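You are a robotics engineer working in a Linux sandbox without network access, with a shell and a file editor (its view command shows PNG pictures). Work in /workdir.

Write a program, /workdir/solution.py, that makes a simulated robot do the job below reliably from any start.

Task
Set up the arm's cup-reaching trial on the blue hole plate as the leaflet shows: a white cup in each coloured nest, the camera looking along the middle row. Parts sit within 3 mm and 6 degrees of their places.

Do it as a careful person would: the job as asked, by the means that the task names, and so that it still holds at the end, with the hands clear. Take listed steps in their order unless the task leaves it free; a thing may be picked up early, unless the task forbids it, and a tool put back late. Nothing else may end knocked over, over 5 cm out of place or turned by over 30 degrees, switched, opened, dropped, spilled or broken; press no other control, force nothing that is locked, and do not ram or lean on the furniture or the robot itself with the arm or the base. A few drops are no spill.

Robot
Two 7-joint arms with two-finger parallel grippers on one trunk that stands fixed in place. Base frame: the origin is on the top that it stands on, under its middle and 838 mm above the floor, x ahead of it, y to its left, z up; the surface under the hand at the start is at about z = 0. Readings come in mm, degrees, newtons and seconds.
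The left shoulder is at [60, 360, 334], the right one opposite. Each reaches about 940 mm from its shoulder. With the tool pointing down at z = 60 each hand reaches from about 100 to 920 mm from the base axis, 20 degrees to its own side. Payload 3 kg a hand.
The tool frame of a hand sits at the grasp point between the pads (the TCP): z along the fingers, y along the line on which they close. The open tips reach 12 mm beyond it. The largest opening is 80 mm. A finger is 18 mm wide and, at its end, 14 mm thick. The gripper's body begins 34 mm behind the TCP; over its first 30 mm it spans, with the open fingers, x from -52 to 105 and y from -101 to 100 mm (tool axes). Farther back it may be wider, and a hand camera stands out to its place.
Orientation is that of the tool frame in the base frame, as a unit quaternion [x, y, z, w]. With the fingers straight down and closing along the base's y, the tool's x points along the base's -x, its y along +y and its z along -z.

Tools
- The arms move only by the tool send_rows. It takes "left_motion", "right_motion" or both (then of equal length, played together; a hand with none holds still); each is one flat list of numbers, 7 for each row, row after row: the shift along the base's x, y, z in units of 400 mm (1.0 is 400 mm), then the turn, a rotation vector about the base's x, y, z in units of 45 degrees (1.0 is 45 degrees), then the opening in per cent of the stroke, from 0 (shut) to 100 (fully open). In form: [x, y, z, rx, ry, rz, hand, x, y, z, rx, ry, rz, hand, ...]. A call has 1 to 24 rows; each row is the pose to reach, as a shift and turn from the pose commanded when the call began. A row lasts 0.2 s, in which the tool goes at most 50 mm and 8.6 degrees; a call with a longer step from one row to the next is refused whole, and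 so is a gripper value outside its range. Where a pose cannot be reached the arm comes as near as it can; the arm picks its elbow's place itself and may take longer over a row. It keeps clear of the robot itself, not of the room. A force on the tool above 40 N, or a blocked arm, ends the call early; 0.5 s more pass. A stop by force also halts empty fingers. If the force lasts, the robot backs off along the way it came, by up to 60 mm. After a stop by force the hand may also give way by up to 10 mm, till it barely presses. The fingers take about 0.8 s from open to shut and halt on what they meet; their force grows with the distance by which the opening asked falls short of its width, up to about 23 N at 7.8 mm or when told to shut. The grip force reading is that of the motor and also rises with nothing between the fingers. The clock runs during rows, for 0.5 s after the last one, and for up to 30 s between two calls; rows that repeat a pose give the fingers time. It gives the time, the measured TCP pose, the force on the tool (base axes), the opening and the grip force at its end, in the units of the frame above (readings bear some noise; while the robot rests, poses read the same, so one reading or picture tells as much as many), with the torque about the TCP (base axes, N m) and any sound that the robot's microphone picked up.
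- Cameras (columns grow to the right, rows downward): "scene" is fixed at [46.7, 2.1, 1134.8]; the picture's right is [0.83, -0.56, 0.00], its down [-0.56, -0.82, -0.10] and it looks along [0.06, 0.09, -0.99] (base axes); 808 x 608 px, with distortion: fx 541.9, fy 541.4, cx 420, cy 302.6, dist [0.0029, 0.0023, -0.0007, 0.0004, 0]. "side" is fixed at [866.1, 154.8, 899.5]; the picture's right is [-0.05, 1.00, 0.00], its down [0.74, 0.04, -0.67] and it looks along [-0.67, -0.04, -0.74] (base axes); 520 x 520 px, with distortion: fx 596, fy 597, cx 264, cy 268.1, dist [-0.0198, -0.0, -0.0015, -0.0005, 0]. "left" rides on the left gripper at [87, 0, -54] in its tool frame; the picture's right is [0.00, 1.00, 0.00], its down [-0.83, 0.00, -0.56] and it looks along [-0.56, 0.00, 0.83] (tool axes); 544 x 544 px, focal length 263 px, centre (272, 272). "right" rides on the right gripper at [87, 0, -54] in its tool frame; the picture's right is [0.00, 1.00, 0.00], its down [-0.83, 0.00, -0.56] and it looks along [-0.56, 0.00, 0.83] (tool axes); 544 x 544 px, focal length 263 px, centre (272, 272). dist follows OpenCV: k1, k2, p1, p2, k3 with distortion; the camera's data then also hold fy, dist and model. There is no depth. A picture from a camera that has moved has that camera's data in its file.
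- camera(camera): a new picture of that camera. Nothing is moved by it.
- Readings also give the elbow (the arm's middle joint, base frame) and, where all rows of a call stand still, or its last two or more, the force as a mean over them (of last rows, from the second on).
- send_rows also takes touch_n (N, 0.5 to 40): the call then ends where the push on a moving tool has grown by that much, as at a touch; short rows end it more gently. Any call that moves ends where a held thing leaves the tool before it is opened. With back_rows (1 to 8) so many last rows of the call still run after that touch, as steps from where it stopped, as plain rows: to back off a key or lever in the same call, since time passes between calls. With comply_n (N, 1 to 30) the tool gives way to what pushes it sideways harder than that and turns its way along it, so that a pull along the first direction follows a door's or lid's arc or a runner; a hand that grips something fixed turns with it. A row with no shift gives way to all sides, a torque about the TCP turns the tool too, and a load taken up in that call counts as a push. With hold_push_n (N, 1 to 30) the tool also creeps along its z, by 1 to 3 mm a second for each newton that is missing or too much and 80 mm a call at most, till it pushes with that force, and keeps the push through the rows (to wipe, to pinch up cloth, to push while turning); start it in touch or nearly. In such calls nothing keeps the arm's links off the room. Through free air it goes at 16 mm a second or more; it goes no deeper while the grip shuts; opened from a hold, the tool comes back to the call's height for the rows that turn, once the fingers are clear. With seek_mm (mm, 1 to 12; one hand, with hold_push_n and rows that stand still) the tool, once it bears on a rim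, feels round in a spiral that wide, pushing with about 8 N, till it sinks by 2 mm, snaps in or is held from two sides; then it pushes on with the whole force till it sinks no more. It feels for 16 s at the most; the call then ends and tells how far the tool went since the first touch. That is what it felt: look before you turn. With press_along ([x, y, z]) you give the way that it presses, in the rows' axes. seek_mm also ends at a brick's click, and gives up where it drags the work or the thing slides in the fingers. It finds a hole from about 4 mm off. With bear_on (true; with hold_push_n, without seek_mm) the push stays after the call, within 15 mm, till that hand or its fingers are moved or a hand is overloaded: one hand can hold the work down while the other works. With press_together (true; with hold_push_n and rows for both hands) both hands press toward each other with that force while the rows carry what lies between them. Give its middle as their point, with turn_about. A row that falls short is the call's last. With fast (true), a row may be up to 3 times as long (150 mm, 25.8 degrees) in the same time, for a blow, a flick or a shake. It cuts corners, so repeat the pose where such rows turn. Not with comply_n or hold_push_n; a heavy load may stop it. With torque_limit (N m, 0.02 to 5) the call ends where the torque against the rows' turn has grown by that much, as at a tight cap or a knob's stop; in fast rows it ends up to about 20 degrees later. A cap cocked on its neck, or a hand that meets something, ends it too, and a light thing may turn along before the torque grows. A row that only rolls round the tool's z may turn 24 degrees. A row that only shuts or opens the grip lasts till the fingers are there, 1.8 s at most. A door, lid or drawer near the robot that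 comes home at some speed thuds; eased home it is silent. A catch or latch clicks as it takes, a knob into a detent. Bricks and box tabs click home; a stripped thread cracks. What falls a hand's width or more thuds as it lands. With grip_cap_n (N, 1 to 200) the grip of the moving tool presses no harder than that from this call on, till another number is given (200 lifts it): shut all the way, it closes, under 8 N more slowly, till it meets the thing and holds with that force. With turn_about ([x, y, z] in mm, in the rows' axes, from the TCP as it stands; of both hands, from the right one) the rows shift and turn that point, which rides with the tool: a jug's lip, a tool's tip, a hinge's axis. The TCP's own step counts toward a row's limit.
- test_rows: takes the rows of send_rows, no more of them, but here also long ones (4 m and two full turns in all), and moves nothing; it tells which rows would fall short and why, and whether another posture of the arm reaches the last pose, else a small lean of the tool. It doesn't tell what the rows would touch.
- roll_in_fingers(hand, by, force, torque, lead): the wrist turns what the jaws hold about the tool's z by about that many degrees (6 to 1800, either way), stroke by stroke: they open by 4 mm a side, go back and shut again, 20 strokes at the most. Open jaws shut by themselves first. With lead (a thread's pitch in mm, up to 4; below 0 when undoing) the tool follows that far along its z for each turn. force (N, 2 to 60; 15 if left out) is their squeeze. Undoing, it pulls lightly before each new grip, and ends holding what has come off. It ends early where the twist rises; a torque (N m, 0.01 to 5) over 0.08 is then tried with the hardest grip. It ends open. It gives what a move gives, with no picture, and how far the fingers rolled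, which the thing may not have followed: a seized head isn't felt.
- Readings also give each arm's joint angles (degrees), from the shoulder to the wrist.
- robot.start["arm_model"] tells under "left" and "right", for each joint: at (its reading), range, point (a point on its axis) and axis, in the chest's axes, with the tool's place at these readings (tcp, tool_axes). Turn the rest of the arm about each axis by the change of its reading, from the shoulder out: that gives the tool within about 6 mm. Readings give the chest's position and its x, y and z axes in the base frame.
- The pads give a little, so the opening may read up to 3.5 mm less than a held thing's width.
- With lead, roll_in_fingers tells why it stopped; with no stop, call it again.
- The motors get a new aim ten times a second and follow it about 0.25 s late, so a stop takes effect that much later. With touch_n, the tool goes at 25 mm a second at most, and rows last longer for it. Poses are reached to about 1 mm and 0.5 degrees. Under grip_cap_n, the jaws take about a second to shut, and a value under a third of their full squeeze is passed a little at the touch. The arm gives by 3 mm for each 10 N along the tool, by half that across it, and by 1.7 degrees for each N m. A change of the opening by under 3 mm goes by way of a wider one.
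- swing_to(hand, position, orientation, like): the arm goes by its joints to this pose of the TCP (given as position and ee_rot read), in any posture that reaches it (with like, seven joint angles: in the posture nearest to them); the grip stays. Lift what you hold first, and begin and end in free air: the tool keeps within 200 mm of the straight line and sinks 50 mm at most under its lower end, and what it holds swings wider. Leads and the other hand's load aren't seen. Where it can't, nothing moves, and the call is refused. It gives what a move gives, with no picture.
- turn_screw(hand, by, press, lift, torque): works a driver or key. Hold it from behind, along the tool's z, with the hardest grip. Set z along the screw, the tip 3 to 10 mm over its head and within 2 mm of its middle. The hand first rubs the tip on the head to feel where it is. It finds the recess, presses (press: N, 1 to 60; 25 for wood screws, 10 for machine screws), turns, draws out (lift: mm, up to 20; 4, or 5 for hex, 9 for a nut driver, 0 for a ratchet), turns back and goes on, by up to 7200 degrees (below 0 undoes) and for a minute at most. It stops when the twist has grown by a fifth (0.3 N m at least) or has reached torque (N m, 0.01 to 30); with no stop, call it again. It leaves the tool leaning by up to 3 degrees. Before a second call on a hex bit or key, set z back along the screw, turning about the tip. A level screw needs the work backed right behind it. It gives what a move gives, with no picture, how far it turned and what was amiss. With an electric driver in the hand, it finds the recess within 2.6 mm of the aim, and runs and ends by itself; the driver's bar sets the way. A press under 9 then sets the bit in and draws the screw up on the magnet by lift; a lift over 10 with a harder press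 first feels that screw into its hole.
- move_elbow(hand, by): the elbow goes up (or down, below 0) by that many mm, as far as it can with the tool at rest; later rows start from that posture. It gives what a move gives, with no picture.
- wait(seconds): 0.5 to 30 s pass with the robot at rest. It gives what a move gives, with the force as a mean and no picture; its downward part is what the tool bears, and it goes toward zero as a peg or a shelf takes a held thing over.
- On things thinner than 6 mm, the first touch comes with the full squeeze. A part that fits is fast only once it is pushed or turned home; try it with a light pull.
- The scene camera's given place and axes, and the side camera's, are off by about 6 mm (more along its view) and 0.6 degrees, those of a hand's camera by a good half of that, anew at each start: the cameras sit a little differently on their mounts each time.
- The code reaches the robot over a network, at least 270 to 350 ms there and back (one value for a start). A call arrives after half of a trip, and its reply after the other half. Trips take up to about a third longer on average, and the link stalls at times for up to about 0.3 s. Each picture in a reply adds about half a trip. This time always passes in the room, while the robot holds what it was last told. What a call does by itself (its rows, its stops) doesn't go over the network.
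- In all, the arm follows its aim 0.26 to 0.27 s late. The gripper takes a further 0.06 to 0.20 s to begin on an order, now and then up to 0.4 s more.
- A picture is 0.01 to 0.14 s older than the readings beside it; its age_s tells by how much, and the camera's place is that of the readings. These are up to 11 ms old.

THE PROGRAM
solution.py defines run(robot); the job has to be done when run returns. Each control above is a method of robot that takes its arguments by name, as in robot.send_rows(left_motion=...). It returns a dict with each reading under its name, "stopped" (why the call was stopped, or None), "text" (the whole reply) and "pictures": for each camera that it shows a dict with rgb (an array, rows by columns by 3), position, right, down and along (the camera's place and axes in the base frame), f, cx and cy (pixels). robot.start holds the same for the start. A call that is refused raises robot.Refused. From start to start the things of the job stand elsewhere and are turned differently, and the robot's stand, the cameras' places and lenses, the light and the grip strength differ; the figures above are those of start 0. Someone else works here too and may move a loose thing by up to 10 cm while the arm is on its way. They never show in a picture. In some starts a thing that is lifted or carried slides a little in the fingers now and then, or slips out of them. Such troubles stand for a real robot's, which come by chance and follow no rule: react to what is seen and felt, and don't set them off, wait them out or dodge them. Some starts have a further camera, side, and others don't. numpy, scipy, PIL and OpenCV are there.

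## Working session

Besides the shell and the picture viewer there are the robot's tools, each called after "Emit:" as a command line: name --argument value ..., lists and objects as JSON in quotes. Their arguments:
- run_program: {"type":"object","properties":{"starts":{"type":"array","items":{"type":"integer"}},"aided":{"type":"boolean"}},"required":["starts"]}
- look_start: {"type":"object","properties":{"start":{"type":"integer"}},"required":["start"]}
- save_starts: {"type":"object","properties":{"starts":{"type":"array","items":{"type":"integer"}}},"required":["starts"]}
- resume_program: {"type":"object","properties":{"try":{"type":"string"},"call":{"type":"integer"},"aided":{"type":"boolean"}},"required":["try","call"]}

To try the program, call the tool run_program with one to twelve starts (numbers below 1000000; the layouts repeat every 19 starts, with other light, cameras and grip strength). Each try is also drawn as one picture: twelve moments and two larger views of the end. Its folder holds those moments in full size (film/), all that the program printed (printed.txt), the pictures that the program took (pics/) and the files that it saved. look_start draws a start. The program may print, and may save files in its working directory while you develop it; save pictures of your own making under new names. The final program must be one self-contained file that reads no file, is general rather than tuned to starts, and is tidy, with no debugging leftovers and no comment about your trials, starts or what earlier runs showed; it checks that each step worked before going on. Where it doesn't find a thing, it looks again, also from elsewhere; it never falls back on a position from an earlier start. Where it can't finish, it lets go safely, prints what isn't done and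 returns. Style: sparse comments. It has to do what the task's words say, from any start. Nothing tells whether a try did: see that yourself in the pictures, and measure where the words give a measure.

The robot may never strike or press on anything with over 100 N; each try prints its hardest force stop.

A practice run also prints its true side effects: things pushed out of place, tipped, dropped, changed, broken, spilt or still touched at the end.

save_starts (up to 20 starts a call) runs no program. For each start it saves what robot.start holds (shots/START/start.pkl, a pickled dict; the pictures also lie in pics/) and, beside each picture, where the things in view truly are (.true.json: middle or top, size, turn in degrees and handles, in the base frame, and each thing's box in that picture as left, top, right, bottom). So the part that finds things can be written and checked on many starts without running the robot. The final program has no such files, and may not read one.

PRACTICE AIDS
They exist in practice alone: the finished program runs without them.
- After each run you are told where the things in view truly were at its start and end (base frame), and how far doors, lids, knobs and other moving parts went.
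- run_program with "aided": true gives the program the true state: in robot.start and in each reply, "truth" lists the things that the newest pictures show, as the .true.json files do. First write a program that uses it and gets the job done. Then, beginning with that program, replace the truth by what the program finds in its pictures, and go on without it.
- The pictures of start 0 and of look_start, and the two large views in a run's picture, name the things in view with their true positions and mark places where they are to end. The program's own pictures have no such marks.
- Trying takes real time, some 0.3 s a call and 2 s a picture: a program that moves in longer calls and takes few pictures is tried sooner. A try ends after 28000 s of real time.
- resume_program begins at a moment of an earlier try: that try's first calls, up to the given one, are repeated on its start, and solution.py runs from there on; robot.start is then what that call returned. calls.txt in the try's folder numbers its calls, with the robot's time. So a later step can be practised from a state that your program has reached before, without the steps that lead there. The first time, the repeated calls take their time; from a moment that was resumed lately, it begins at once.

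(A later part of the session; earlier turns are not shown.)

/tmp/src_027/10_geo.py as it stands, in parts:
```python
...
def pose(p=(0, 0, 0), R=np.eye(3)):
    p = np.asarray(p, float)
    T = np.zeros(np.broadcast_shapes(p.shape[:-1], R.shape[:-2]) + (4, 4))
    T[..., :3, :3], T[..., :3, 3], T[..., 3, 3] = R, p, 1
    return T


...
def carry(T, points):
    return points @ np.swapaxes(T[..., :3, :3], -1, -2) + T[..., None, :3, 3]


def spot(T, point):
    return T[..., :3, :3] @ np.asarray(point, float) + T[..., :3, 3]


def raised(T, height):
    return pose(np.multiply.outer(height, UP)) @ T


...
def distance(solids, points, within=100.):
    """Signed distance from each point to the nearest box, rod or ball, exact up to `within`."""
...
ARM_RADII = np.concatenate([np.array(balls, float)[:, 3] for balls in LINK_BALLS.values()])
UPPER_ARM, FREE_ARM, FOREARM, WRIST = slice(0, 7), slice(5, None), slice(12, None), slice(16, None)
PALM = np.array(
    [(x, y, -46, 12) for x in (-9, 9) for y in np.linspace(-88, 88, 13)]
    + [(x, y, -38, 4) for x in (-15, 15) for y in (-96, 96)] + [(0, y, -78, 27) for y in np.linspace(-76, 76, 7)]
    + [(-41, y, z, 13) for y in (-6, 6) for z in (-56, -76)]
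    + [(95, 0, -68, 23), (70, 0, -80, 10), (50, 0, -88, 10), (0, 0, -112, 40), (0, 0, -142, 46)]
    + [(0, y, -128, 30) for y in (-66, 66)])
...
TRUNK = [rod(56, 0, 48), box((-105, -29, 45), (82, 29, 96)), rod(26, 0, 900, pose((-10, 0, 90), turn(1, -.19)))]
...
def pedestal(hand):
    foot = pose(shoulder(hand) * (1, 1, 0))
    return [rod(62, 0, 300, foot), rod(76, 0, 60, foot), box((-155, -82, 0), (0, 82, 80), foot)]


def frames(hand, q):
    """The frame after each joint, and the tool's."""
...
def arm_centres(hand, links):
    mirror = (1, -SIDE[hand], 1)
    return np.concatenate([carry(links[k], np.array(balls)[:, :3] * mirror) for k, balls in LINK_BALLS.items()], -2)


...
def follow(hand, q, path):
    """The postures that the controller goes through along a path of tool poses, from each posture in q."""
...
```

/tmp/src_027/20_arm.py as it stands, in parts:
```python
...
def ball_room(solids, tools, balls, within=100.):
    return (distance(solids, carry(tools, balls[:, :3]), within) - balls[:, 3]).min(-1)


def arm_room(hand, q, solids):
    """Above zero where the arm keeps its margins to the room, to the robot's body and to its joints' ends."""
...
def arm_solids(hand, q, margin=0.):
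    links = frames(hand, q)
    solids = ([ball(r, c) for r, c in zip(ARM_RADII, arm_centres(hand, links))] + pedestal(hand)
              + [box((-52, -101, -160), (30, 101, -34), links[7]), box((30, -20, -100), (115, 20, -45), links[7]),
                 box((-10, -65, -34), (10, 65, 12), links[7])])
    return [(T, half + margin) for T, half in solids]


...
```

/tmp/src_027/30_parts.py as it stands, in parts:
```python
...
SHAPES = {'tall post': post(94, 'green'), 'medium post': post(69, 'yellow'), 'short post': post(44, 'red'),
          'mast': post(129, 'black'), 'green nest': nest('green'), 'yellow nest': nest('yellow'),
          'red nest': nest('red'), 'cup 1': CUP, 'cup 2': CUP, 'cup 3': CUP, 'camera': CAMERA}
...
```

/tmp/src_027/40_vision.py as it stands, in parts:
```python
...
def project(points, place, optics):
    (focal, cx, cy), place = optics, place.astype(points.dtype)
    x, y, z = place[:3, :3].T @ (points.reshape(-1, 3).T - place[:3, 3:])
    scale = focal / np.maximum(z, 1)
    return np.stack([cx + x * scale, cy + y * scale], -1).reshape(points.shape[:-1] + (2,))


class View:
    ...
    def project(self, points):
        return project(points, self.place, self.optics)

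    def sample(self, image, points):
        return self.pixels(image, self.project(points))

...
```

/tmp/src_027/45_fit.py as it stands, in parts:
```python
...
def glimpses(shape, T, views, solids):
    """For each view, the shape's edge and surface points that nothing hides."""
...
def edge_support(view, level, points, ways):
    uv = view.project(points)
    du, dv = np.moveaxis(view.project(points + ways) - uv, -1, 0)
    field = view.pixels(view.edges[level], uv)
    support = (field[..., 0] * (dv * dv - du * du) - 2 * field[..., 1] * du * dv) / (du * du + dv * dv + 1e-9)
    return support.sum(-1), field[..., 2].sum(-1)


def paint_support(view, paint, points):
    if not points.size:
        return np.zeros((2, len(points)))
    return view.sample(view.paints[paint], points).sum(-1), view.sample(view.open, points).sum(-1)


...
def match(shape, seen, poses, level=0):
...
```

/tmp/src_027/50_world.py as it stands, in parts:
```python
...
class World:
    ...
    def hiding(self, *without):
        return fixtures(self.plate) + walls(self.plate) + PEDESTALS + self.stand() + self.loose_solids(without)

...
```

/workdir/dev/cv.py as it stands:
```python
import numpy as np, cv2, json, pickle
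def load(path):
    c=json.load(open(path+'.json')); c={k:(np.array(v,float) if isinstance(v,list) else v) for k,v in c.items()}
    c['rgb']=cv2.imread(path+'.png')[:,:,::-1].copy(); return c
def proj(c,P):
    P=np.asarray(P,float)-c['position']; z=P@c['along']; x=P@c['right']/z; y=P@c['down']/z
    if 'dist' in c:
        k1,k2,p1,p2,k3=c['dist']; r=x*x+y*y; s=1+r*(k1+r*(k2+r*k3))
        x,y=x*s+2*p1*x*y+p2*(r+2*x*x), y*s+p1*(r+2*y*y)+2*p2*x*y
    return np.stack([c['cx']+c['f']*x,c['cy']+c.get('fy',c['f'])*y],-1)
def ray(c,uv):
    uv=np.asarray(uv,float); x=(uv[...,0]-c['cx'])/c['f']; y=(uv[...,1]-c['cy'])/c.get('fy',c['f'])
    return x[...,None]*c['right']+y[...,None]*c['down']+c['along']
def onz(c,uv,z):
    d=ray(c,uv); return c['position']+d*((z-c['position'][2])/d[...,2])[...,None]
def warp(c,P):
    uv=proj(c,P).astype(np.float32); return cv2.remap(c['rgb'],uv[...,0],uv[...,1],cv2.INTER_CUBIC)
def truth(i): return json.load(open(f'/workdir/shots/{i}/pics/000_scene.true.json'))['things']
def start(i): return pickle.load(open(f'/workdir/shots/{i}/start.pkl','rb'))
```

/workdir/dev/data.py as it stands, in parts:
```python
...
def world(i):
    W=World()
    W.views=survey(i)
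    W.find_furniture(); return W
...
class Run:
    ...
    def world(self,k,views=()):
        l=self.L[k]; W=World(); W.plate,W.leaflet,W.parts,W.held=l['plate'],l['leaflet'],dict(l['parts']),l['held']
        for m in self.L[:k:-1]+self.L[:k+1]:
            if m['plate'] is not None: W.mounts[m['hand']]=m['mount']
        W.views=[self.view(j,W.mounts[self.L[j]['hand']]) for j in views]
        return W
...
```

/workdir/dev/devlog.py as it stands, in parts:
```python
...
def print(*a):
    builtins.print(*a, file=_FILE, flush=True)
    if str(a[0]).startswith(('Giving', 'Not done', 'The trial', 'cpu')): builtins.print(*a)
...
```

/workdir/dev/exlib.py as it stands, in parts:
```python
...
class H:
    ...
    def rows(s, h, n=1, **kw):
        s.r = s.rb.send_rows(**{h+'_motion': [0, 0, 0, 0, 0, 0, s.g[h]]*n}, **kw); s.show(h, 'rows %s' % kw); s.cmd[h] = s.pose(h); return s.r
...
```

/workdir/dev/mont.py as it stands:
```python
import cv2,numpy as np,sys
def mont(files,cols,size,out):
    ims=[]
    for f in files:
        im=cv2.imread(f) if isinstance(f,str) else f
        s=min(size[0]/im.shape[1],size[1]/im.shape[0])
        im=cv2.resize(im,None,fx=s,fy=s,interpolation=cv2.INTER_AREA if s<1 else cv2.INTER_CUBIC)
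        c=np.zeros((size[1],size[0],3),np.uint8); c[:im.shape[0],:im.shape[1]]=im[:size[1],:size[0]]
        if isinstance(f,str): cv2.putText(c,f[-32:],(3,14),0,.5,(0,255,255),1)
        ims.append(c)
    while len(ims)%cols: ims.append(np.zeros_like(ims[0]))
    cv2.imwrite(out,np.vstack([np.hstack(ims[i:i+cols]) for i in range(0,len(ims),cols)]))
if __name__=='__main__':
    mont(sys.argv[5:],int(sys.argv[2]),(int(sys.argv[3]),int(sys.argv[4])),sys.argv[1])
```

```bash
cd /workdir/dev; export OMP_NUM_THREADS=1; cat devlog.py | head -50; sed -n 150,213p ../src/10_geo.py; grep -n "179\.\|180\.\|178\." ../runs/028_start241/calls.txt | head; sed -n 1,3p ../runs/028_start241/calls.txt
```

```text
import builtins, pickle, time
np.set_printoptions(suppress=True, precision=2, linewidth=200)
_LOG, _FILE, _SWINGS = [], open('log.txt', 'w'), []
def print(*a):
    builtins.print(*a, file=_FILE, flush=True)
    if str(a[0]).startswith(('Giving', 'Not done', 'The trial', 'cpu')): builtins.print(*a)
def DEV_LOG(job, arm, view, reply):
    w = job.world
    _LOG.append(dict(hand=arm.hand, q=arm.q, tool=arm.tool, width=arm.width, other_q=job.arms[OTHER[arm.hand]].q, mount=w.mounts[arm.hand], plate=w.plate,
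                     leaflet=w.leaflet, parts=dict(w.parts), held=w.held, grip=job.grip, t=arm.t, truth=reply.get('truth')))
    print('   picture', len(_LOG) - 1, None if w.plate is None else w.plate[:3, 3].round(2), w.mounts[arm.hand][:3, 3].round(1))
def DEV_SAVE(job):
    pickle.dump(_LOG, open('log.pkl', 'wb')); print('cpu', round(time.process_time()))

def frames(hand, q):
    """The frame after each joint, and the tool's."""
    p, R, out = np.zeros(q.shape[:-1] + (3,)) + shoulder(hand), np.eye(3), []
    for k in range(7):
        R = R @ (turn(1, q[..., k]) if k % 2 else turn(2, -SIDE[hand] * q[..., k]))
        out.append(pose(p, R))
        p = p + R @ LINKS[k]
    return out + [pose(p, R)]


def arm_centres(hand, links):
    mirror = (1, -SIDE[hand], 1)
    return np.concatenate([carry(links[k], np.array(balls)[:, :3] * mirror) for k, balls in LINK_BALLS.items()], -2)


def limit_room(q):
    return np.minimum(q - LOW, HIGH - q).min(-1)


def postures(hand, T):
    """Joint angles that give this tool pose, sampled along the last joint."""
    s = -SIDE[hand]
    q7 = np.linspace(LOW[6], HIGH[6], 132)
    F = T[:3, :3] @ turn(2, -s * q7)
    d = T[:3, 3] - 207 * F[..., 2] + 88 * F[..., 0] - shoulder(hand)
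    e = np.einsum('nij,ni->nj', F, d)
    u, v = np.hypot(82.5, 316), np.hypot(82.5, 384)
    with np.errstate(invalid='ignore'):
        q4 = np.arccos(((d * d).sum(-1) - u * u - v * v) / (2 * u * v)) + np.arcsin(82.5 / u) + np.arcsin(82.5 / v)
        a = 82.5 * np.cos(q4) - 316 * np.sin(q4) - 82.5
        b = 82.5 * np.sin(q4) + 316 * np.cos(q4) + 384
        roll = np.arcsin(-e[:, 1] / a)
    out = []
    for q5 in (roll, np.pi - roll):
        q6 = np.arctan2(a * np.cos(q5), b) - np.arctan2(e[:, 0], e[:, 2])
        M = F @ turn(1, -q6) @ turn(2, -q5) @ turn(1, -q4)
        for flip in (1, -1):
            q1 = np.arctan2(flip * M[:, 1, 2], flip * M[:, 0, 2])
            q2 = flip * np.arccos(np.clip(M[:, 2, 2], -1, 1))
            q3 = np.arctan2(flip * M[:, 2, 1], -flip * M[:, 2, 0])
            out.append(np.stack([s * q1, q2, s * q3, q4, s * q5, q6, q7], -1))
    middle = (LOW + HIGH) / 2
    q = (np.vstack(out) - middle + np.pi) % (2 * np.pi) - np.pi + middle
    return q[limit_room(q) > rad(2)]


def follow(hand, q, path):
    """The postures that the controller goes through along a path of tool poses, from each posture in q."""
    out = []
    for T in path:
        for _ in range(2):
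            links = frames(hand, q)
            tool = links[7]
            axes = np.stack([links[k][:, :3, 1] if k % 2 else -SIDE[hand] * links[k][:, :3, 2] for k in range(7)], 1)
            levers = tool[:, None, :3, 3] - np.stack([link[:, :3, 3] for link in links[:7]], 1)
            J = np.concatenate([np.cross(axes, levers), 300 * axes], 2)
            twist = np.cross(tool[:, :3, :3], T[:3, :3], axisa=1, axisb=0).sum(1) / 2
            error = np.concatenate([T[:3, 3] - tool[:, :3, 3], 300 * twist], 1)
            q = q + (J @ np.linalg.solve(np.swapaxes(J, 1, 2) @ J + 4 * np.eye(6), error[..., None]))[..., 0]
        out.append(np.where(np.linalg.norm(error, axis=1, keepdims=True) < 4, q, LOW - 1))
    return np.stack(out, 1)


76:76 178.8 s send_rows
77:77 179.8 s send_rows
1 1.2 s send_rows
2 3.8 s send_rows
3 5.7 s swing_to
```

```bash
cd /workdir/dev; export OMP_NUM_THREADS=1; python3 - <<'E'
from data import *
R=Run('028_start241'); l=R.L[18]; hand=l['hand']; q=l['q']; print(hand,np.degrees(q).round(), np.degrees(l['other_q']).round())
tool=l['tool']; path=pose(np.outer(np.linspace(0,70,8),tool[:3,2]))@tool
Q=follow(hand,q[None],path)[0]; q=Q[-1]; print(np.degrees(q).round(1), frames(hand,q)[7][:3,3].round(1))
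up=follow(hand,q[None],raised(frames(hand,q)[7],np.arange(10,61,10.)))[0]
for qq in [q,*up]:
    links=frames(hand,qq); c=arm_centres(hand,links); palm=carry(links[7],PALM[:,:3])
    other=arm_solids('right',l['other_q'])
    print(np.degrees(qq).round(), 'trunk arm',(distance(TRUNK,c[FREE_ARM])-ARM_RADII[FREE_ARM]).min().round(), 'palm trunk',ball_room(TRUNK,links[7],PALM).round(),
     'palm ped',ball_room(pedestal('right'),links[7],PALM).round(), 'arm ped r',(distance(pedestal('right'),c)-ARM_RADII).min().round(),'arm other',(distance(other,c)-ARM_RADII).min().round(),'palm other',ball_room(other,links[7],PALM).round(),'room',arm_room(hand,qq,[*TRUNK]).round())
E
sed -n 100,150p ../src/10_geo.py
```

```text
left [ 47.  32.  30. 123.  -2.  14. -47.] [-21. -33.  -1. 118.  -0.  95. -22.]
[ 54.5  42.5  23.7 116.8  -4.4   9.8 -45.2] [ 164.7 -264.5   34.7]
[ 55.  42.  24. 117.  -4.  10. -45.] trunk arm 40.0 palm trunk 54.0 palm ped 46.0 arm ped r 38.0 arm other 38.0 palm other 46.0 room 1.0
[ 54.  41.  24. 117.  -4.  11. -45.] trunk arm 40.0 palm trunk 54.0 palm ped 46.0 arm ped r 38.0 arm other 38.0 palm other 46.0 room 1.0
[ 53.  40.  25. 118.  -4.  11. -45.] trunk arm 40.0 palm trunk 54.0 palm ped 46.0 arm ped r 38.0 arm other 38.0 palm other 46.0 room 1.0
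[ 53.  38.  25. 118.  -4.  12. -45.] trunk arm 40.0 palm trunk 54.0 palm ped 46.0 arm ped r 38.0 arm other 38.0 palm other 46.0 room 1.0
[ 52.  37.  26. 119.  -3.  13. -45.] trunk arm 40.0 palm trunk 54.0 palm ped 46.0 arm ped r 38.0 arm other 38.0 palm other 46.0 room 1.0
[ 52.  36.  27. 119.  -3.  14. -45.] trunk arm 40.0 palm trunk 54.0 palm ped 46.0 arm ped r 38.0 arm other 38.0 palm other 46.0 room 1.0
[ 51.  35.  27. 119.  -3.  15. -45.] trunk arm 40.0 palm trunk 54.0 palm ped 46.0 arm ped r 38.0 arm other 38.0 palm other 46.0 room 1.0
        local -= half[:, None].astype(np.float32)
        np.minimum(best, np.sqrt((np.maximum(local, 0) ** 2).sum(0)) + np.minimum(local.max(0), 0), out=best)
    return best.reshape(points.shape[:-1])


# ---------------------------------------------------------------- the robot's build

SIDE = {'left': 1, 'right': -1}
OTHER = {'left': 'right', 'right': 'left'}
PARKED = rad([-22, -33, 0, 118, 0, 95, -22])
LOW = rad([-164, -99, -164, 38, -164, -14, -209])
HIGH = rad([164, 99, 164, 174, 164, 179, 119])
LINKS = np.array([(0, 0, 0), (0, 0, 316), (82.5, 0, 0), (-82.5, 0, 384), (0, 0, 0), (-88, 0, 0), (0, 0, 207)])
LINK_BALLS = {
    1: [(0, -68, 0, 62), (0, 0, 0, 62), (0, 68, 0, 62), (0, 35, 70, 62), (0, 0, 130, 60)],
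    2: [(0, 0, -130, 60), (25, 20, -70, 60), (82.5, 55, 0, 58), (82.5, 0, 0, 58), (82.5, -55, 0, 58)],
    3: [(-45, -30, 45, 60), (-82.5, 0, 105, 60)],
    4: [(0, 0, -225, 58), (0, 35, -185, 48), (0, 72, -135, 36), (0, 82, -90, 36), (0, 78, -45, 44), (0, 72, 0, 56)],
    5: [(0, 10, 0, 52), (-45, 5, 0, 48), (-88, 0, -55, 48), (-88, 0, -10, 48), (-88, 0, 30, 46)],
}
ARM_RADII = np.concatenate([np.array(balls, float)[:, 3] for balls in LINK_BALLS.values()])
UPPER_ARM, FREE_ARM, FOREARM, WRIST = slice(0, 7), slice(5, None), slice(12, None), slice(16, None)
PALM = np.array(
    [(x, y, -46, 12) for x in (-9, 9) for y in np.linspace(-88, 88, 13)]
    + [(x, y, -38, 4) for x in (-15, 15) for y in (-96, 96)] + [(0, y, -78, 27) for y in np.linspace(-76, 76, 7)]
    + [(-41, y, z, 13) for y in (-6, 6) for z in (-56, -76)]
    + [(95, 0, -68, 23), (70, 0, -80, 10), (50, 0, -88, 10), (0, 0, -112, 40), (0, 0, -142, 46)]
    + [(0, y, -128, 30) for y in (-66, 66)])
FINGER = np.array([(x, y, z, 3) for x in (-6, 0, 6) for y in (3, 11.5) for z in (-4, 2.5, 9)]
                  + [(x, y, z, r) for x in (-4, 4) for y, z, r in ((15, -13, 6), (19, -21, 7), (21, -29, 7))])
FINGER_OUTLINES = [np.array([(x, y, z) for x in (-10, 10) for y, z in corners], float) for corners in (
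    [(-1, 13), (15, 13), (19, -9), (-1, -9)], [(3, -8), (19, -8), (30, -28), (30, -40), (6, -40)])]
PALM_OUTLINE = np.array([(20, y, z) for y in (-110, 110) for z in (-30, -60)], float)
HAND_CAMERA = pose((87, 0, -54), np.array([[0, -.827, -.562], [1, 0, 0], [0, -.562, .827]]))
TRUNK = [rod(56, 0, 48), box((-105, -29, 45), (82, 29, 96)), rod(26, 0, 900, pose((-10, 0, 90), turn(1, -.19)))]


def hand_balls(width):
    finger = FINGER + (0, width / 2, 0, 0)
    return np.vstack([finger, finger * (1, -1, 1, 1), PALM])


def shoulder(hand):
    return np.array([60., 360 * SIDE[hand], 334])


def pedestal(hand):
    foot = pose(shoulder(hand) * (1, 1, 0))
    return [rod(62, 0, 300, foot), rod(76, 0, 60, foot), box((-155, -82, 0), (0, 82, 80), foot)]
```

```bash
cd /workdir/runs; python3 - <<'E'
import glob,re,collections,numpy as np
D=collections.defaultdict(list)
for f in sorted(glob.glob('02[3-8]*/log.txt')):
    for l in open(f):
        m=re.match(r'(again|found) (.*?) (-?\d\.\d+) \[',l)
        if m: D[(m[1],re.sub(r' \d','',m[2]))].append((float(m[3]),f[:12]))
for k,v in sorted(D.items()):
    s=np.array([x for x,_ in v]); print(k,len(s),np.percentile(s,[0,5,25,50,100]).round(2),sorted(v)[:4])
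E
grep -n "again\|^found" 028_start231/log.txt | sed -n 11,70p
```

```text
('again', 'camera') 70 [0.51 0.52 0.59 0.62 0.76] [(0.51, '024_start142'), (0.51, '024_start142'), (0.52, '024_start142'), (0.52, '024_start142')]
('again', 'cup') 223 [0.58 0.61 0.65 0.69 0.76] [(0.58, '026_start206'), (0.58, '027_start225'), (0.59, '026_start204'), (0.59, '026_start204')]
('again', 'green nest') 41 [0.6  0.6  0.64 0.66 0.74] [(0.6, '025_start139'), (0.6, '026_start198'), (0.6, '026_start198'), (0.61, '026_start207')]
('again', 'mast') 38 [0.64 0.64 0.68 0.71 0.82] [(0.64, '025_start163'), (0.64, '027_start225'), (0.64, '028_start241'), (0.66, '024_start142')]
('again', 'medium post') 25 [0.28 0.29 0.35 0.45 0.6 ] [(0.28, '028_start231'), (0.29, '028_start241'), (0.3, '028_start231'), (0.3, '028_start231')]
('again', 'red nest') 39 [-0.2   0.64  0.71  0.73  0.77] [(-0.2, '026_start204'), (0.64, '024_start142'), (0.64, '026_start198'), (0.65, '026_start204')]
('again', 'short post') 22 [0.39 0.42 0.44 0.5  0.68] [(0.39, '026_start198'), (0.42, '026_start198'), (0.43, '024_start142'), (0.43, '028_start231')]
('again', 'tall post') 33 [0.44 0.46 0.54 0.58 0.63] [(0.44, '024_start145'), (0.44, '024_start145'), (0.47, '024_start142'), (0.5, '028_start241')]
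('again', 'yellow nest') 37 [0.53 0.58 0.61 0.69 0.76] [(0.53, '023_start117'), (0.56, '028_start231'), (0.58, '024_start142'), (0.58, '024_start142')]
('found', 'camera') 39 [0.51 0.52 0.57 0.61 0.71] [(0.51, '024_start140'), (0.51, '024_start142'), (0.52, '025_start159'), (0.53, '024_start145')]
('found', 'cup') 104 [0.57 0.59 0.62 0.64 0.73] [(0.57, '023_start119'), (0.57, '026_start198'), (0.58, '025_start165'), (0.59, '023_start119')]
('found', 'green nest') 35 [0.6  0.61 0.65 0.67 0.75] [(0.6, '023_start118'), (0.61, '025_start139'), (0.61, '025_start159'), (0.61, '026_start198')]
('found', 'mast') 35 [0.61 0.72 0.78 0.79 0.83] [(0.61, '028_start243'), (0.69, '027_start225'), (0.74, '026_start204'), (0.76, '024_start144')]
('found', 'medium post') 41 [0.33 0.38 0.48 0.52 0.65] [(0.33, '028_start241'), (0.35, '028_start231'), (0.38, '026_start207'), (0.39, '028_start231')]
('found', 'red nest') 37 [0.63 0.64 0.69 0.72 0.77] [(0.63, '028_start241'), (0.64, '026_start198'), (0.64, '026_start198'), (0.64, '027_start222')]
('found', 'short post') 34 [0.39 0.42 0.53 0.58 0.69] [(0.39, '025_start162'), (0.41, '028_start238'), (0.42, '023_start124'), (0.44, '027_start225')]
('found', 'tall post') 34 [0.42 0.44 0.5  0.58 0.69] [(0.42, '028_start241'), (0.43, '028_start238'), (0.45, '026_start206'), (0.46, '025_start162')]
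('found', 'yellow nest') 39 [0.59 0.6  0.64 0.68 0.75] [(0.59, '023_start117'), (0.59, '024_start142'), (0.6, '028_start231'), (0.62, '023_start114')]
33:found camera 0.59 [ 51.7 154.   38.6] 0.0
165:again camera 0.58 [-0.1  0.2  0. ] [-0.  0.  0.]
166:again cup 3 0.6 [-0.1  0.2  0. ] [ 0.  0. -0.]
167:again cup 2 0.66 [0.2 0.2 0. ] [0. 0. 0.]
168:again cup 1 0.66 [0.1 0.2 0. ] [-0. -0.  0.]
169:again yellow nest 0.62 [-0.1  0.2 -0.1] [0. 0. 0.]
170:again green nest 0.66 [-0.  -0.1 -0. ] [ 0. -0. -0.]
171:again mast 0.71 [ 0.4 -0.1 -0. ] [ 0. -0.  0.]
172:again short post 0.45 [ 0.  -0.2  0. ] [ 0. -0.  0.]
173:again medium post 0.3 [-0.4 -0.1 -0. ] [-0.  0. -0.]
174:again tall post 0.56 [0.2 0.  0. ] [ 0. -0. -0.]
175:found red nest 0.68 [339.3 137.   14.7] 35.0
227:again camera 0.58 [-0.  -0.1 -0. ] [ 0.  0. -0.]
228:again cup 3 0.61 [-0.1  0.   0. ] [ 0.  0. -0.]
229:again cup 2 0.65 [0.2 0.1 0. ] [ 0.  0. -0.]
230:again cup 1 0.66 [0.1 0.2 0. ] [ 0. -0.  0.]
231:again red nest 0.73 [ 0.   0.3 -0. ] [ 0. -0. -0.]
232:again yellow nest 0.56 [ 4.5 -2.1 -0.4] [-11.   4.  -8.]
233:again green nest 0.66 [-0.1 -0.1  0.3] [ 0. -0. -0.]
234:again mast 0.72 [ 0.4 -0.4 -0. ] [-0. -0.  0.]
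235:again medium post 0.3 [-0.1 -0.1  0. ] [ 0. -0.  0.]
236:again tall post 0.54 [ 0.1 -0.  -0. ] [-0. -0. -0.]
258:again camera 0.61 [ 0.  -0.2  0. ] [0. 0. 0.]
259:again cup 3 0.62 [-0.1  0.1 -0. ] [ 0. -0. -0.]
260:again cup 2 0.67 [ 0.2  0.1 -0. ] [ 0.  0. -0.]
261:again cup 1 0.68 [0.1 0.2 0. ] [ 0. -0. -0.]
262:again red nest 0.72 [0.1 0.5 0. ] [-0.  0. -0.]
263:again yellow nest 0.59 [-0.7 -0.  -0.2] [ 0.  2. -0.]
264:again green nest 0.66 [-0.3  0.2  0.4] [ 0.  0. -0.]
265:again mast 0.71 [ 0.4 -0.3  0. ] [ 0. -0. -0.]
266:again tall post 0.58 [0.2 0.  0. ] [ 0. -0. -0.]
267:found medium post 0.39 [264.4  10.1  38.5] 0.0
321:again camera 0.59 [-0.3  0.1  0. ] [-0. -0.  0.]
322:again cup 3 0.61 [-0.1  0.2  0. ] [-0. -0. -0.]
323:again cup 2 0.65 [0.1 0.1 0. ] [ 0.  0. -0.]
324:again cup 1 0.65 [0.  0.2 0. ] [ 0.  0. -0.]
325:again red nest 0.73 [ 0.5  0.  -0. ] [ 0.  0. -0.]
326:again yellow nest 0.62 [-0.6  4.6 -0. ] [ 7. -2.  5.]
327:again green nest 0.67 [0.1 0.1 0.2] [ 0. -0. -0.]
328:again mast 0.71 [ 0.5 -0.2  0. ] [0. 0. 0.]
329:again short post 0.43 [ 0.  -0.1 -0. ] [ 0.  0. -0.]
330:again medium post 0.28 [ 0.2 -0.1  0. ] [ 0. -0. -0.]
331:again tall post 0.55 [0.2 0.1 0. ] [ 0.  0. -0.]
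351:again camera 0.6 [-0.2  0.1  0. ] [ 0.  0. -0.]
352:again cup 3 0.64 [-0.2  0.   0. ] [ 0. -0. -0.]
353:again cup 2 0.67 [0.1 0.1 0. ] [ 0. -0. -0.]
354:again cup 1 0.67 [-0.   0.2  0. ] [ 0.  0. -0.]
355:again red nest 0.73 [ 0.5 -0.  -0. ] [-0.  0.  0.]
356:again yellow nest 0.65 [ 0.2 -0.2  0.3] [-0. -0. -0.]
357:again green nest 0.67 [-0.1  0.1  0.3] [ 0. -0. -0.]
358:again mast 0.67 [ 0.5 -0.3  0. ] [-0. -0.  0.]
359:again short post 0.52 [ 0.2 -0.1  0. ] [ 0. -0.  0.]
360:again tall post 0.6 [ 0.3  0.1 -0. ] [ 0. -0. -0.]
361:found medium post 0.35 [264.5  10.1  38.5] 0.0
595:again camera 0.62 [-0.1 -0.1 -0. ] [ 0. -0. -1.]
596:again cup 3 0.74 [-0.2  0.3  0. ] [-0. -0.  0.]
597:again cup 2 0.73 [0.  0.4 0. ] [ 0. -0. -0.]
598:again cup 1 0.74 [-0.3 -0.   0. ] [ 0.  0. -0.]
```

```bash
cd /workdir; cat src/45*.py; cat src/40*.py | sed -n 1,95p; sed -n 1,110p src/30*.py
```

```text
# ---------------------------------------------------------------- fitting shapes to pictures

FREE, FLAT = np.eye(6), np.eye(6)[[0, 1, 5]]


def in_plain_view(view, points, solids):
    eye, centre = view.place[:3, 3], points.mean(0)
    reach, spread = np.linalg.norm(eye - centre), np.linalg.norm(points - centre, axis=1).max()
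    steps = np.r_[3:40:4, 40:reach - 40:10]
    line = centre + np.outer(steps, unit(eye - centre))
    near = [solid for solid in solids + view.robot_solids if distance([solid], line, spread + 9).min() < spread + 8]
    return distance(near, points[:, None] + unit(eye - points)[:, None] * steps[:, None], 1.).min(1) > -.5


def glimpses(shape, T, views, solids):
    """For each view, the shape's edge and surface points that nothing hides."""
    out = []
    for view in views:
        eye, middle = view.place[:3, 3], spot(T, shape.middle)
        if np.linalg.norm(eye - middle) > 600 + shape.radius or view.shows(T, shape.balls[:, :3]).mean() < .15:
            continue
        points, ways, painted, bare = shape.outline(spot(np.linalg.inv(T), eye))
        if len(points) > 5:
            seen = np.split(in_plain_view(view, carry(T, np.vstack([points, painted, bare])), solids),
                            np.cumsum([len(points), len(painted)]))
            if seen[0].sum() > 5:
                out.append((view, view.weight(middle), points[seen[0]], ways[seen[0]], painted[seen[1]], bare[seen[2]]))
    return out


def edge_support(view, level, points, ways):
    uv = view.project(points)
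    du, dv = np.moveaxis(view.project(points + ways) - uv, -1, 0)
    field = view.pixels(view.edges[level], uv)
    support = (field[..., 0] * (dv * dv - du * du) - 2 * field[..., 1] * du * dv) / (du * du + dv * dv + 1e-9)
    return support.sum(-1), field[..., 2].sum(-1)


def paint_support(view, paint, points):
    if not points.size:
        return np.zeros((2, len(points)))
    return view.sample(view.paints[paint], points).sum(-1), view.sample(view.open, points).sum(-1)


def verdict(tally):
    """How well a pose agrees with the pictures: 0.4 and more where the thing is, 0.2 and less elsewhere."""
    edges, edge_count, painted, painted_count, stained, bare_count = tally
    colour = np.minimum(1.3 * (painted + .6) / (painted_count + 1), 1) - stained / (bare_count + 1)
    return edges / (edge_count + 12) * (.2 + .8 * np.clip(colour, 0, 1))


def match(shape, seen, poses, level=0):
    tally = np.zeros((6, len(poses)))
    for view, weight, points, ways, painted, bare in seen:
        turned = ways @ np.swapaxes(poses[:, :3, :3], 1, 2)
        tally += weight * np.array([*edge_support(view, level, carry(poses, points), turned),
                                    *paint_support(view, shape.paint, carry(poses, painted)),
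                                    *paint_support(view, shape.paint, carry(poses, bare))])
    return verdict(tally)


def nudged(T, pivot, twists):
    """T shifted (mm) and turned about the pivot (degrees)."""
    return pose(pivot + twists[..., :3], Rot.from_rotvec(twists[..., 3:], degrees=True).as_matrix()) @ pose(-pivot) @ T


def refine(shape, T, views, solids, freedoms, levels=(2, 1, 0), trust=0.):
    """Climbs to the best match near T. Each row of `freedoms` is a twist the size of the doubt along it.

    Straying from T by that much costs `trust`, which pins down what the pictures leave open.
    """
    rng, spread, score, strayed = np.random.default_rng(0), np.eye(len(freedoms)), 0., 0.
    for level in levels:
        seen = glimpses(shape, T, views, solids)
        pivot, mean = spot(T, shape.middle), np.zeros(len(freedoms))
        for _ in range(3 if level else 5):
            tries = rng.multivariate_normal(mean, spread, 25 * len(freedoms))
            tries[0] = mean
            scores = match(shape, seen, nudged(T, pivot, tries @ freedoms), level)
            scores -= trust * ((strayed + tries) ** 2).sum(1)
            best = tries[np.argsort(-scores)[:4 * len(freedoms)]]
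            spread = .8 * (best - mean).T @ (best - mean) / len(best) + .1 * spread
            mean, score = best.mean(0), scores.max()
        T, strayed = nudged(T, pivot, mean @ freedoms), strayed + mean
        spread += .02 * np.eye(len(freedoms))
    return T, score


def shift_and_lean(T, shift, lean):
    return np.vstack([shift * FREE[:3], lean * np.c_[np.zeros((2, 3)), T[:3, :2].T]])


def find_leaflet(views, plate):
    places = level_grid(np.arange(60, 400, 8), np.arange(-350, 350, 8), 0).reshape(-1, 3)
    poses = (plate @ pose(places[:, None], turn(2, rad(np.arange(-45, 46, 3))))).reshape(-1, 4, 4)
    blue = np.concatenate([seen_share(views, 'blue', carry(some, LEAFLET.drawings)).mean(1)
                           for some in np.array_split(poses, 8)])
    poses = poses[np.argsort(-blue)[:600]]
    scores = match(LEAFLET, [(view, 1, *LEAFLET.outline(None)) for view in views], poses, 2)
    return max((refine(LEAFLET, T, views, [], FLAT * [[6], [6], [2]], (2, 1)) for T in poses[np.argsort(-scores)[:3]]),
               key=lambda fit: fit[1])


@functools.cache
def sketches(shape):
    """A few edge and surface points of the shape as seen from every tenth degree off its axis."""
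    angles = rad(np.arange(.1, 181, 10))
    outlines = [shape.outline(eye) for eye in shape.middle + 350 * around(np.sin(angles), np.cos(angles), 0)]
    few = [[part[np.linspace(0, len(part) - 1, count).astype(int)] if len(part) else np.full((count, 3), 1e4)
            for part, count in zip(outline, (36, 36, 6, 6))] for outline in outlines]
    points, ways, painted, bare = (np.array(part) for part in zip(*few))
    return np.concatenate([ways] + [part - shape.middle for part in (points, painted, bare)], 1, dtype=np.float32)


def rough_match(shape, poses, views):
    centres, axes, tally = np.float32(spot(poses, shape.middle)), poses[:, :3, 2], np.zeros((6, len(poses)))
    for view in views:
        sight = view.place[:3, 3] - centres
        reach = np.linalg.norm(sight, axis=1)
        within = np.flatnonzero((view.sample(view.open, centres[:, None])[:, 0] > 0) & (reach < 620))
        for k in np.array_split(within, 1 + len(within) // 3000) if len(within) else []:
            rise = (sight[k] * axes[k]).sum(1)
            toward = unit(sight[k] - rise[:, None] * axes[k])
            table = sketches(shape)[np.degrees(np.arccos(rise / (reach[k] + 1e-3)) / 10).round().astype(int)]
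            table = table @ np.float32(np.stack([toward, np.cross(axes[k], toward), axes[k]], 1))
            points, painted, bare = np.split(table[:, 36:] + centres[k, None], (36, 42), 1)
            tally[:, k] += np.minimum(1, (330 / reach[k]) ** 2) * [
                *edge_support(view, 2, points, table[:, :36]), *paint_support(view, shape.paint, painted),
                *paint_support(view, shape.paint, bare)]
    return verdict(tally)


def likely_poses(shape, views, plate, seats, solids):
    """Resting poses all over the table that look most like the shape, best first."""
    floor = carry(plate, level_grid(np.arange(-360, 400, 6), np.arange(-480, 500, 6), 0))
    floor = floor + DECK * UP * (distance(solids, floor + 10 * UP) < 0)[..., None]
    tinges = [cv2.dilate(view.paints[shape.paint], np.ones((9, 9))) for view in views]
    poses = [plate @ pose(ALL_HOLES - shape.peg * UP), np.array(seats)]
    for lean, height in shape.rests:
        anchors = floor + UP * (height + (shape.anchor - shape.middle[2]) * np.cos(rad(lean)))
        share = sum(view.sample(tinge, anchors) for view, tinge in zip(views, tinges)) / (
            sum(view.sample(view.open, anchors) for view in views) + .5)
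        anchors = anchors[(share > .25) & (distance(solids, anchors) > 6)]
        if len(anchors) > 400 and lean % 180 and shape.paint == 'white':
            anchors = anchors[np.argsort(-rough_match(BLOB, pose(anchors - BLOB.middle), views))[:400]]
        headings = rad(np.arange(0, 360, 15) if lean % 180 else [0])
        resting = pose(anchors[:, None], turn(2, headings) @ turn(1, rad(lean))) @ pose(-shape.anchor * UP)
        poses.append(resting.reshape(-1, 4, 4))
    poses = np.concatenate(poses)
    poses = poses[distance(solids, carry(poses, np.outer([PEG + 5, shape.length - 5], UP))).min(1) > 3]
    scores = rough_match(shape, poses, views)
    while len(poses) and scores.max() > 0:
        best = poses[scores.argmax()]
        yield best
        other = (np.linalg.norm(spot(poses - best, shape.middle), axis=1) > 16) | (poses[:, :3, 2] @ best[:3, 2] < .87)
        poses, scores = poses[other], scores[other]


# ---------------------------------------------------------------- pictures

def ramp(value, low, high):
    return np.clip((value - low) / (high - low), 0, 1).astype(np.float32)


def blur(image, sigma):
    return cv2.GaussianBlur(image, (0, 0), sigma)


def paint_maps(rgb):
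    """How much each pixel looks like each paint, after balancing the picture on its grey areas."""
    rgb = blur(rgb.astype(np.float32), .7) + 6
    upper = rgb[:340:4, ::4].reshape(-1, 3)
    grey = np.median(upper[upper.max(1) < 1.4 * upper.min(1)], 0)
    r, g, b = np.log(rgb / grey).transpose(2, 0, 1)
    light, tint = np.maximum(np.maximum(r, g), b), np.maximum(np.maximum(r, g), b) - np.minimum(np.minimum(r, g), b)
    plain = ramp(tint, .4, .22)
    return {'red': ramp(r - g, .3, .55) * ramp(g - b, .45, .25),
            'yellow': ramp(g - b, .25, .55) * ramp(r - g, -.05, .05),
            'green': ramp(g - r, .12, .35) * ramp(g - b, -.05, .08),
            'blue': ramp(b - r, .25, .45) * ramp(b - g, .03, .12),
            'black': ramp(light, -.45, -.8) * ramp(tint, .6, .4),
            'white': plain * ramp(light, -.95, -.55)}


def edge_fields(rgb):
    """Edge strength and doubled direction, evened out so that faint edges count too; sharp and blurred."""
    light = blur((rgb.astype(np.float32) / 255) ** 2.2, .7)
    scale = 32 * (blur(light, 3.) + .004) ** .7
    gx, gy = (cv2.Scharr(light, cv2.CV_32F, *order) / scale for order in ((1, 0), (0, 1)))
    field = np.dstack([(gx * gx - gy * gy).mean(2), 2 * (gx * gy).mean(2)])
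    strength = np.linalg.norm(field, axis=2) ** .5
    floor = .025 + 2 * np.median(strength[:340])
    level = blur(cv2.dilate(strength, np.ones((3, 3))), 1.)
    sharp = field / ((strength + 1e-6) * np.hypot(level, floor))[..., None]
    return [sharp, 1.6 * blur(sharp, 1.5), 2.6 * blur(sharp, 3.)]


def project(points, place, optics):
    (focal, cx, cy), place = optics, place.astype(points.dtype)
    x, y, z = place[:3, :3].T @ (points.reshape(-1, 3).T - place[:3, 3:])
    scale = focal / np.maximum(z, 1)
    return np.stack([cx + x * scale, cy + y * scale], -1).reshape(points.shape[:-1] + (2,))


class View:
    def __init__(self, picture, hand, width, mount, robot_solids):
        self.hand, self.robot_solids = hand, robot_solids
        self.given = pose(picture['position'], np.array([picture[k] for k in ('right', 'down', 'along')]).T)
        self.place = self.given @ mount
        self.optics = float(picture['f']), float(picture['cx']) - .5, float(picture['cy']) - .5
        rgb = np.asarray(picture['rgb'], np.uint8)
        mask = self.beside_hand(width, mount, rgb.shape[:2])
        self.blueness, self.open = rgb[..., 2].copy(), np.uint8(255 * mask)
        self.paints = {paint: np.uint8(255 * image * mask) for paint, image in paint_maps(rgb).items()}
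        self.edges = [np.int16(np.dstack([field, mask]) * mask[..., None] * 4096) for field in edge_fields(rgb)]

    def beside_hand(self, width, mount, shape):
        mask = np.ones(shape, np.float32)
        pieces = [(piece + (0, width / 2, 0)) * (1, side, 1) for piece in FINGER_OUTLINES for side in (1, -1)]
        for corners in pieces + [PALM_OUTLINE]:
            hull = cv2.convexHull(project(corners, HAND_CAMERA @ mount, self.optics).round().astype(np.int32))
            cv2.fillConvexPoly(mask, hull, 0)
        mask[[0, 1, -1]] = mask[:, [0, 1, -2, -1]] = 0
        return mask

    def weight(self, point):
        return min(1, (330 / np.linalg.norm(self.place[:3, 3] - point)) ** 2)

    def project(self, points):
        return project(points, self.place, self.optics)

    def sample(self, image, points):
        return self.pixels(image, self.project(points))

    def shows(self, T, points):
        return self.sample(self.open, carry(T, points))

    @staticmethod
    def pixels(image, uv):
        count = uv.size // 2
        flat = np.zeros((count // 512 + 1, 512, 2), np.float32)
        flat.reshape(-1, 2)[:count] = np.clip(uv.reshape(-1, 2), -9, 9999)
        values = cv2.remap(image, flat, None, cv2.INTER_LINEAR).reshape((-1,) + image.shape[2:])
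        full = np.float32(255 if image.dtype == np.uint8 else 4096)
        return values[:count].reshape(uv.shape[:-1] + image.shape[2:]) / full


def seen_share(views, paint, points):
    """The share of the views that show this paint at each point."""
    return (sum(view.sample(view.paints[paint], points) for view in views)
            / (sum(view.sample(view.open, points) for view in views) + .3))


# ---------------------------------------------------------------- the things

DECK, PEG = 18., 14.
PAINTED, ANY, BARE = 1, 0, -1
HOLES = {f'{column}{row}': np.array([55. * (row - 2), 55. * (2 - k), DECK])
         for k, column in enumerate('ABCDE') for row in (1, 2, 3)}
ALL_HOLES = np.array(list(HOLES.values()) + [(x, y, DECK) for x in (-105, -35, 35, 105) for y in (-225, 225)])


def around(r, z, angle):
    return np.stack(np.broadcast_arrays(r * np.cos(angle), r * np.sin(angle), z), -1)


class Shape:
    """A turned body.

    profile: (radius, height, coat of the next stretch), from the foot's middle round to the top's.
    rods: (radius, from, to) that enclose it. grips: (width, from, to). rests: (lean in degrees, height of its middle).
    """

    def __init__(self, paint, profile, rods, grips=(), rests=(), anchor=None):
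        self.paint, self.rods, self.grips, self.rests = paint, rods, grips, rests
        self.peg = PEG if profile[:4] == PEG_PROFILE else 0.
        self.corners = corners = np.array([point[:2] for point in profile], float)
        coats = np.array([point[2] for point in profile[:-1]])
        self.length, self.radius = corners[:, 1].max(), corners[:, 0].max()
        self.middle = np.array([0, 0, self.length / 2])
        steps = np.diff(corners, axis=0)
        normals = unit(steps[:, ::-1] * (1, -1))
        inside = cv2.fillPoly(np.zeros((700, 160), np.uint8), [np.int32(corners * 5 + (0, 10))], 1)
        self.inside = cv2.erode(inside, np.ones((5, 5), np.uint8)) > 0
        self.stretches = [(*(corners[k] + steps[k] * (j + .5) / n), *normals[k], k) for k in range(len(steps))
                          for n in [max(1, round(np.linalg.norm(steps[k]) / 3))] for j in range(n)]
        r, z, nr, nz, k = self.stretches = np.array(self.stretches).T
        angle = np.arange(5 * len(r)) * 2.4
        r, z, nr, nz, k = np.repeat(self.stretches, 5, 1)
        self.skin, self.skin_normals, self.coats = around(r, z, angle), around(nr, nz, angle), coats[k.astype(int)]
        rings = [(*corners[k], 2 * np.pi * j / n, *normals[k - 1], *normals[k],
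                  normals[k - 1] @ normals[k] < .6 or coats[k - 1] * coats[k] < 0)
                 for k in range(1, len(steps)) for n in [int(1.5 * corners[k, 0])] for j in range(n)]
        r, z, angle, nr0, nz0, nr1, nz1, crease = np.array(rings).T
        self.rings, self.ring_ways = around(r, z, angle), around(1, 0, angle + np.pi / 2)
        self.ring_faces, self.creases = np.stack([around(nr0, nz0, angle), around(nr1, nz1, angle)]), crease > 0
        self.balls = np.pad(np.vstack([self.rings[::4], self.skin[::4]]), ((0, 0), (0, 1)))
        self.anchor = anchor or self.middle[2]

    def solids(self, T):
        return [rod(*size, T) for size in self.rods]

    def in_sight(self, points, eye):
        ray = points[:, None] + unit(eye - points)[:, None] * np.arange(1, 70, 1.2)[:, None]
        row, column = np.int32(ray[..., 2] * 5 + 10.5), np.int32(np.hypot(ray[..., 0], ray[..., 1]) * 5 + .5)
        return ~self.inside[row.clip(0, 699), column.clip(0, 159)].any(1)

    def outline(self, eye):
        """What an eye in the shape's frame sees: edge points, their directions, painted points and bare points."""
        facing = (self.ring_faces * (eye - self.rings)).sum(-1) > 0
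        ring = self.creases | (facing[0] != facing[1])
        r, z, nr, nz, _ = self.stretches[:, self.stretches[2] > .05]
        cosine = (r - nz * (eye[2] - z) / nr) / (np.hypot(*eye[:2]) + 1e-6)
        r, z, nr, nz, cosine = np.array([r, z, nr, nz, cosine])[:, np.abs(cosine) < 1]
        angles = np.arctan2(eye[1], eye[0]) + np.outer((1, -1), np.arccos(cosine))
        points = np.vstack([self.rings[ring], *around(r, z, angles)])
        ways = np.vstack([self.ring_ways[ring], *around(-nz, nr, angles)])
        seen = self.in_sight(points, eye)
        face = ((self.skin_normals * unit(eye - self.skin)).sum(-1) > .25) & (self.coats != ANY)
        face[face] = self.in_sight(self.skin[face], eye)
        return points[seen], ways[seen], *(self.skin[face & (self.coats == coat)] for coat in (PAINTED, BARE))


class Leaflet:
    """The leaflet's stand, known by its edges, its printed grid and its blue drawings; the origin is under its face."""
    face = spin(1, rad(-60))
    paint, middle, radius = 'blue', spot(face, (150, 0, 0)), 150
    across = np.array([(u, y, 0) for u in (6, 101, 189, 276) for y in range(-195, 200, 15)], float)
    upward = np.array([(u, y, 0) for y in (-210, -67, 67, 210) for u in range(15, 300, 15)], float)
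    balls = carry(face, np.vstack([across, upward]))
    ways = carry(face, np.repeat([(0., 1, 0), (1, 0, 0)], (len(across), len(upward)), 0))
    drawings = carry(face, np.array([(u + du, y + dy, 0.) for u, y in ((44, -128), (233, 132), (40, -8))
                                     for du in (-8, 8) for dy in (-22, 22)]))

    def outline(self, eye):
        return self.balls, self.ways, self.drawings, self.drawings[:0]

    def solids(self, T):
        return [box((0, -212, -60), (308, 212, 2), T @ self.face), box((60, -212, 0), (200, 212, 100), T),
                box((120, -212, 0), (200, 212, 230), T)]


PEG_PROFILE = [(0, 0, ANY), (4, 0, ANY), (5.9, 2, ANY), (5.9, PEG, ANY)]


def coated(coat, *corners):
    return [(r, z, coat) for r, z in corners]


def post(length, paint):
    banded = paint != 'black'
    body = (coated(BARE, (13, PEG)) + coated(PAINTED, (13, 16.8)) + coated(BARE, (13, 26), (13, length)) if banded
            else coated(PAINTED, (13, PEG), (13, length)))
    return Shape(paint, PEG_PROFILE + body + coated(ANY, (6.2, length), (6.2, length - 16), (0, length - 16)),
                 rods=[(6, 0, PEG), (13, PEG, length)], grips=[(26, PEG, length)],
                 rests=[(0, length / 2), (90, 13), (180, length / 2)], anchor=21 if banded else None)


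def nest(paint):
    return Shape(paint, PEG_PROFILE + coated(PAINTED, (26, PEG), (25.8, 29), (22.5, 29), (22.3, 20), (0, 20)),
                 rods=[(6, 0, PEG), (26, PEG, 29)], grips=[(52, PEG, 29), (12, 0, PEG)],
```

```bash
cd /workdir/dev; export OMP_NUM_THREADS=1; cat data.py; cat > x1.py <<'E'
from data import *
import cv2
name,ks,part=sys.argv[1],eval(sys.argv[2]),sys.argv[3]
R=Run(name); rows=[[],[],[]]
for k in ks:
    v=R.view(k); W=R.world(k); T=W.parts.get(part,R.world(ks[0]).parts.get(part)); sh=SHAPES[part]
    uv=v.project(spot(T,sh.middle)); rgb=R.rgb(k) if hasattr(R,'rgb') else v.rgb
    u,w=int(uv[0]),int(uv[1])
    if not(0<u<544 and 0<w<544): continue
    def crop(im): return cv2.resize(np.pad(im,((45,45),(45,45))+((0,0),)*(im.ndim-2))[w:w+90,u:u+90],None,fx=2.4,fy=2.4,interpolation=cv2.INTER_CUBIC)
    seen=glimpses(sh,T,[v],W.hiding(part)); s=''
    for view,weight,points,ways,painted,bare in seen:
        e=edge_support(view,0,carry(T[None],points),ways@T[:3,:3].T[None]); p=paint_support(view,sh.paint,carry(T[None],painted)); b=paint_support(view,sh.paint,carry(T[None],bare))
        print(k,'w',round(weight,2),'edge',np.ravel(e).round(1),'paint',np.ravel(p).round(1),'bare',np.ravel(b).round(1), 'rgb', np.median(view.sample(rgb,carry(T,painted))*255,0).round() if len(painted) else '')
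    rows[0].append(crop(rgb)); rows[1].append(crop(np.dstack([v.paints[sh.paint]]*3)))
cv2.imwrite('/tmp/x1.png',np.vstack([np.hstack(r) for r in rows[:2]])[...,::-1])
E
```

```text
import sys,glob,pickle,json,time,os; sys.path.insert(0,'/workdir/dev')
import numpy as np, cv2
from cv import load, truth
from mont import mont
np.set_printoptions(suppress=True,precision=2,linewidth=190)
for f in sorted(glob.glob('/workdir/src/*.py')): exec(compile(open(f).read(),f,'exec'))
def survey_dir(i): return f'/workdir/data/{i}'
def fake_arm(h,q):
    a=Arm.__new__(Arm); a.hand=h; a.q=q; return a
def survey(i):
    d=survey_dir(i); L=pickle.load(open(d+'/log.pkl','rb'))
    fs=sorted(f[:-4] for f in glob.glob(d+'/pics/*.png') if ('left' in f or 'right' in f) and '/000_' not in f)
    V=[]
    for f,l in zip(fs,L):
        p=load(f); o='left' if l[0]=='right' else 'right'
        v=View(p,l[0],l[3],np.eye(4),arm_solids(l[0],l[1])[:12]+arm_solids(o,l[4])); v.rgb=p['rgb']; V.append(v)
    return V
def world(i):
    W=World()
    W.views=survey(i)
    W.find_furniture(); return W
def calibrated(i):
    W=world(i); return W.views,W.plate,W.mounts
class Run:
    def __init__(self,name):
        self.d=glob.glob(f'/workdir/runs/{name}')[0]; self.L=pickle.load(open(self.d+'/log.pkl','rb'))
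        self.fs=sorted(f[:-4] for f in glob.glob(self.d+'/pics/*.png') if ('left' in f[-10:] or 'right' in f[-10:]) and '/000_' not in f)
    def view(self,k,mount=None):
        l=self.L[k]; p=load(self.fs[k]); h=l['hand']
        v=View(p,h,l['width'],l['mount'] if mount is None else mount,arm_solids(h,l['q'])[:12]+arm_solids(OTHER[h],l['other_q'])); v.rgb=p['rgb']; return v
    def world(self,k,views=()):
        l=self.L[k]; W=World(); W.plate,W.leaflet,W.parts,W.held=l['plate'],l['leaflet'],dict(l['parts']),l['held']
        for m in self.L[:k:-1]+self.L[:k+1]:
            if m['plate'] is not None: W.mounts[m['hand']]=m['mount']
        W.views=[self.view(j,W.mounts[self.L[j]['hand']]) for j in views]
        return W
def draw(v,shape,T,size=260,gamma=.8,marks=True):
    uv=v.project(spot(T,shape.middle)[None])[0]; d=np.linalg.norm(v.place[:3,3]-spot(T,shape.middle)); r=max(shape.length/2+12,42)*263/d*1.25; s=size/2/r
    A=np.array([[s,0,size/2-s*uv[0]],[0,s,size/2-s*uv[1]]]); im=cv2.warpAffine(v.rgb[:,:,::-1].copy(),A,(size,size),flags=cv2.INTER_CUBIC); im=np.uint8(255*(im/255.)**gamma)
    p,w,q,_=shape.outline(spot(np.linalg.inv(T),v.place[:3,3]))
    for x in (v.project(carry(T,p))@A[:,:2].T+A[:,2]) if marks else []: cv2.circle(im,tuple(np.int32(x*8)),8,(255,0,255),-1,cv2.LINE_AA,3)
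    return im
NAMES={'tall post':'tall post','medium post':'medium post','short post':'short post','camera mast':'mast','green cup nest':'green nest','yellow cup nest':'yellow nest','red cup nest':'red nest','white trial camera':'camera','white trial cup':'cup 1'}
def true_of(l,name,near):
    c=[t for t in (l['truth'] or []) if SHAPES.get(NAMES.get(t['name'])) is SHAPES[name]]
    return min(c,key=lambda t:np.linalg.norm(np.array(t['centre'])-near)) if c else None
def mid(name,T): return spot(T,SHAPES[name].middle+((0,-3.3,0) if name=='camera' else 0))
```

```bash
cd /workdir/dev; export OMP_NUM_THREADS=1; python3 x1.py 028_start231 'list(range(22,31))' 'medium post'
```

```text
22 w 0.68 edge [65.3 96. ] paint [0.8 5. ] bare [ 0. 35.] rgb [77. 73. 54.]
23 w 0.44 edge [62.3 97. ] paint [2.8 6. ] bare [ 0. 39.] rgb [80. 73. 46.]
24 w 0.7 edge [55.1 96. ] paint [0.4 5. ] bare [ 0. 34.] rgb [71. 68. 55.]
25 w 0.85 edge [52.1 98. ] paint [0. 1.] bare [ 0. 24.] rgb [139. 123.  88.]
26 w 0.72 edge [53.7 97. ] paint [0.6 5. ] bare [ 0.1 32. ] rgb [89. 80. 59.]
27 w 0.45 edge [18.2 38.8] paint [0.3 1. ] bare [0.  8.7] rgb [90. 82. 49.]
29 w 0.48 edge [44.1 94. ] paint [3.3 5. ] bare [ 0.3 38. ] rgb [107.  89.  59.]
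30 w 0.73 edge [ 43. 100.] paint [1.4 4. ] bare [ 0.2 31. ] rgb [126. 112.  68.]
```

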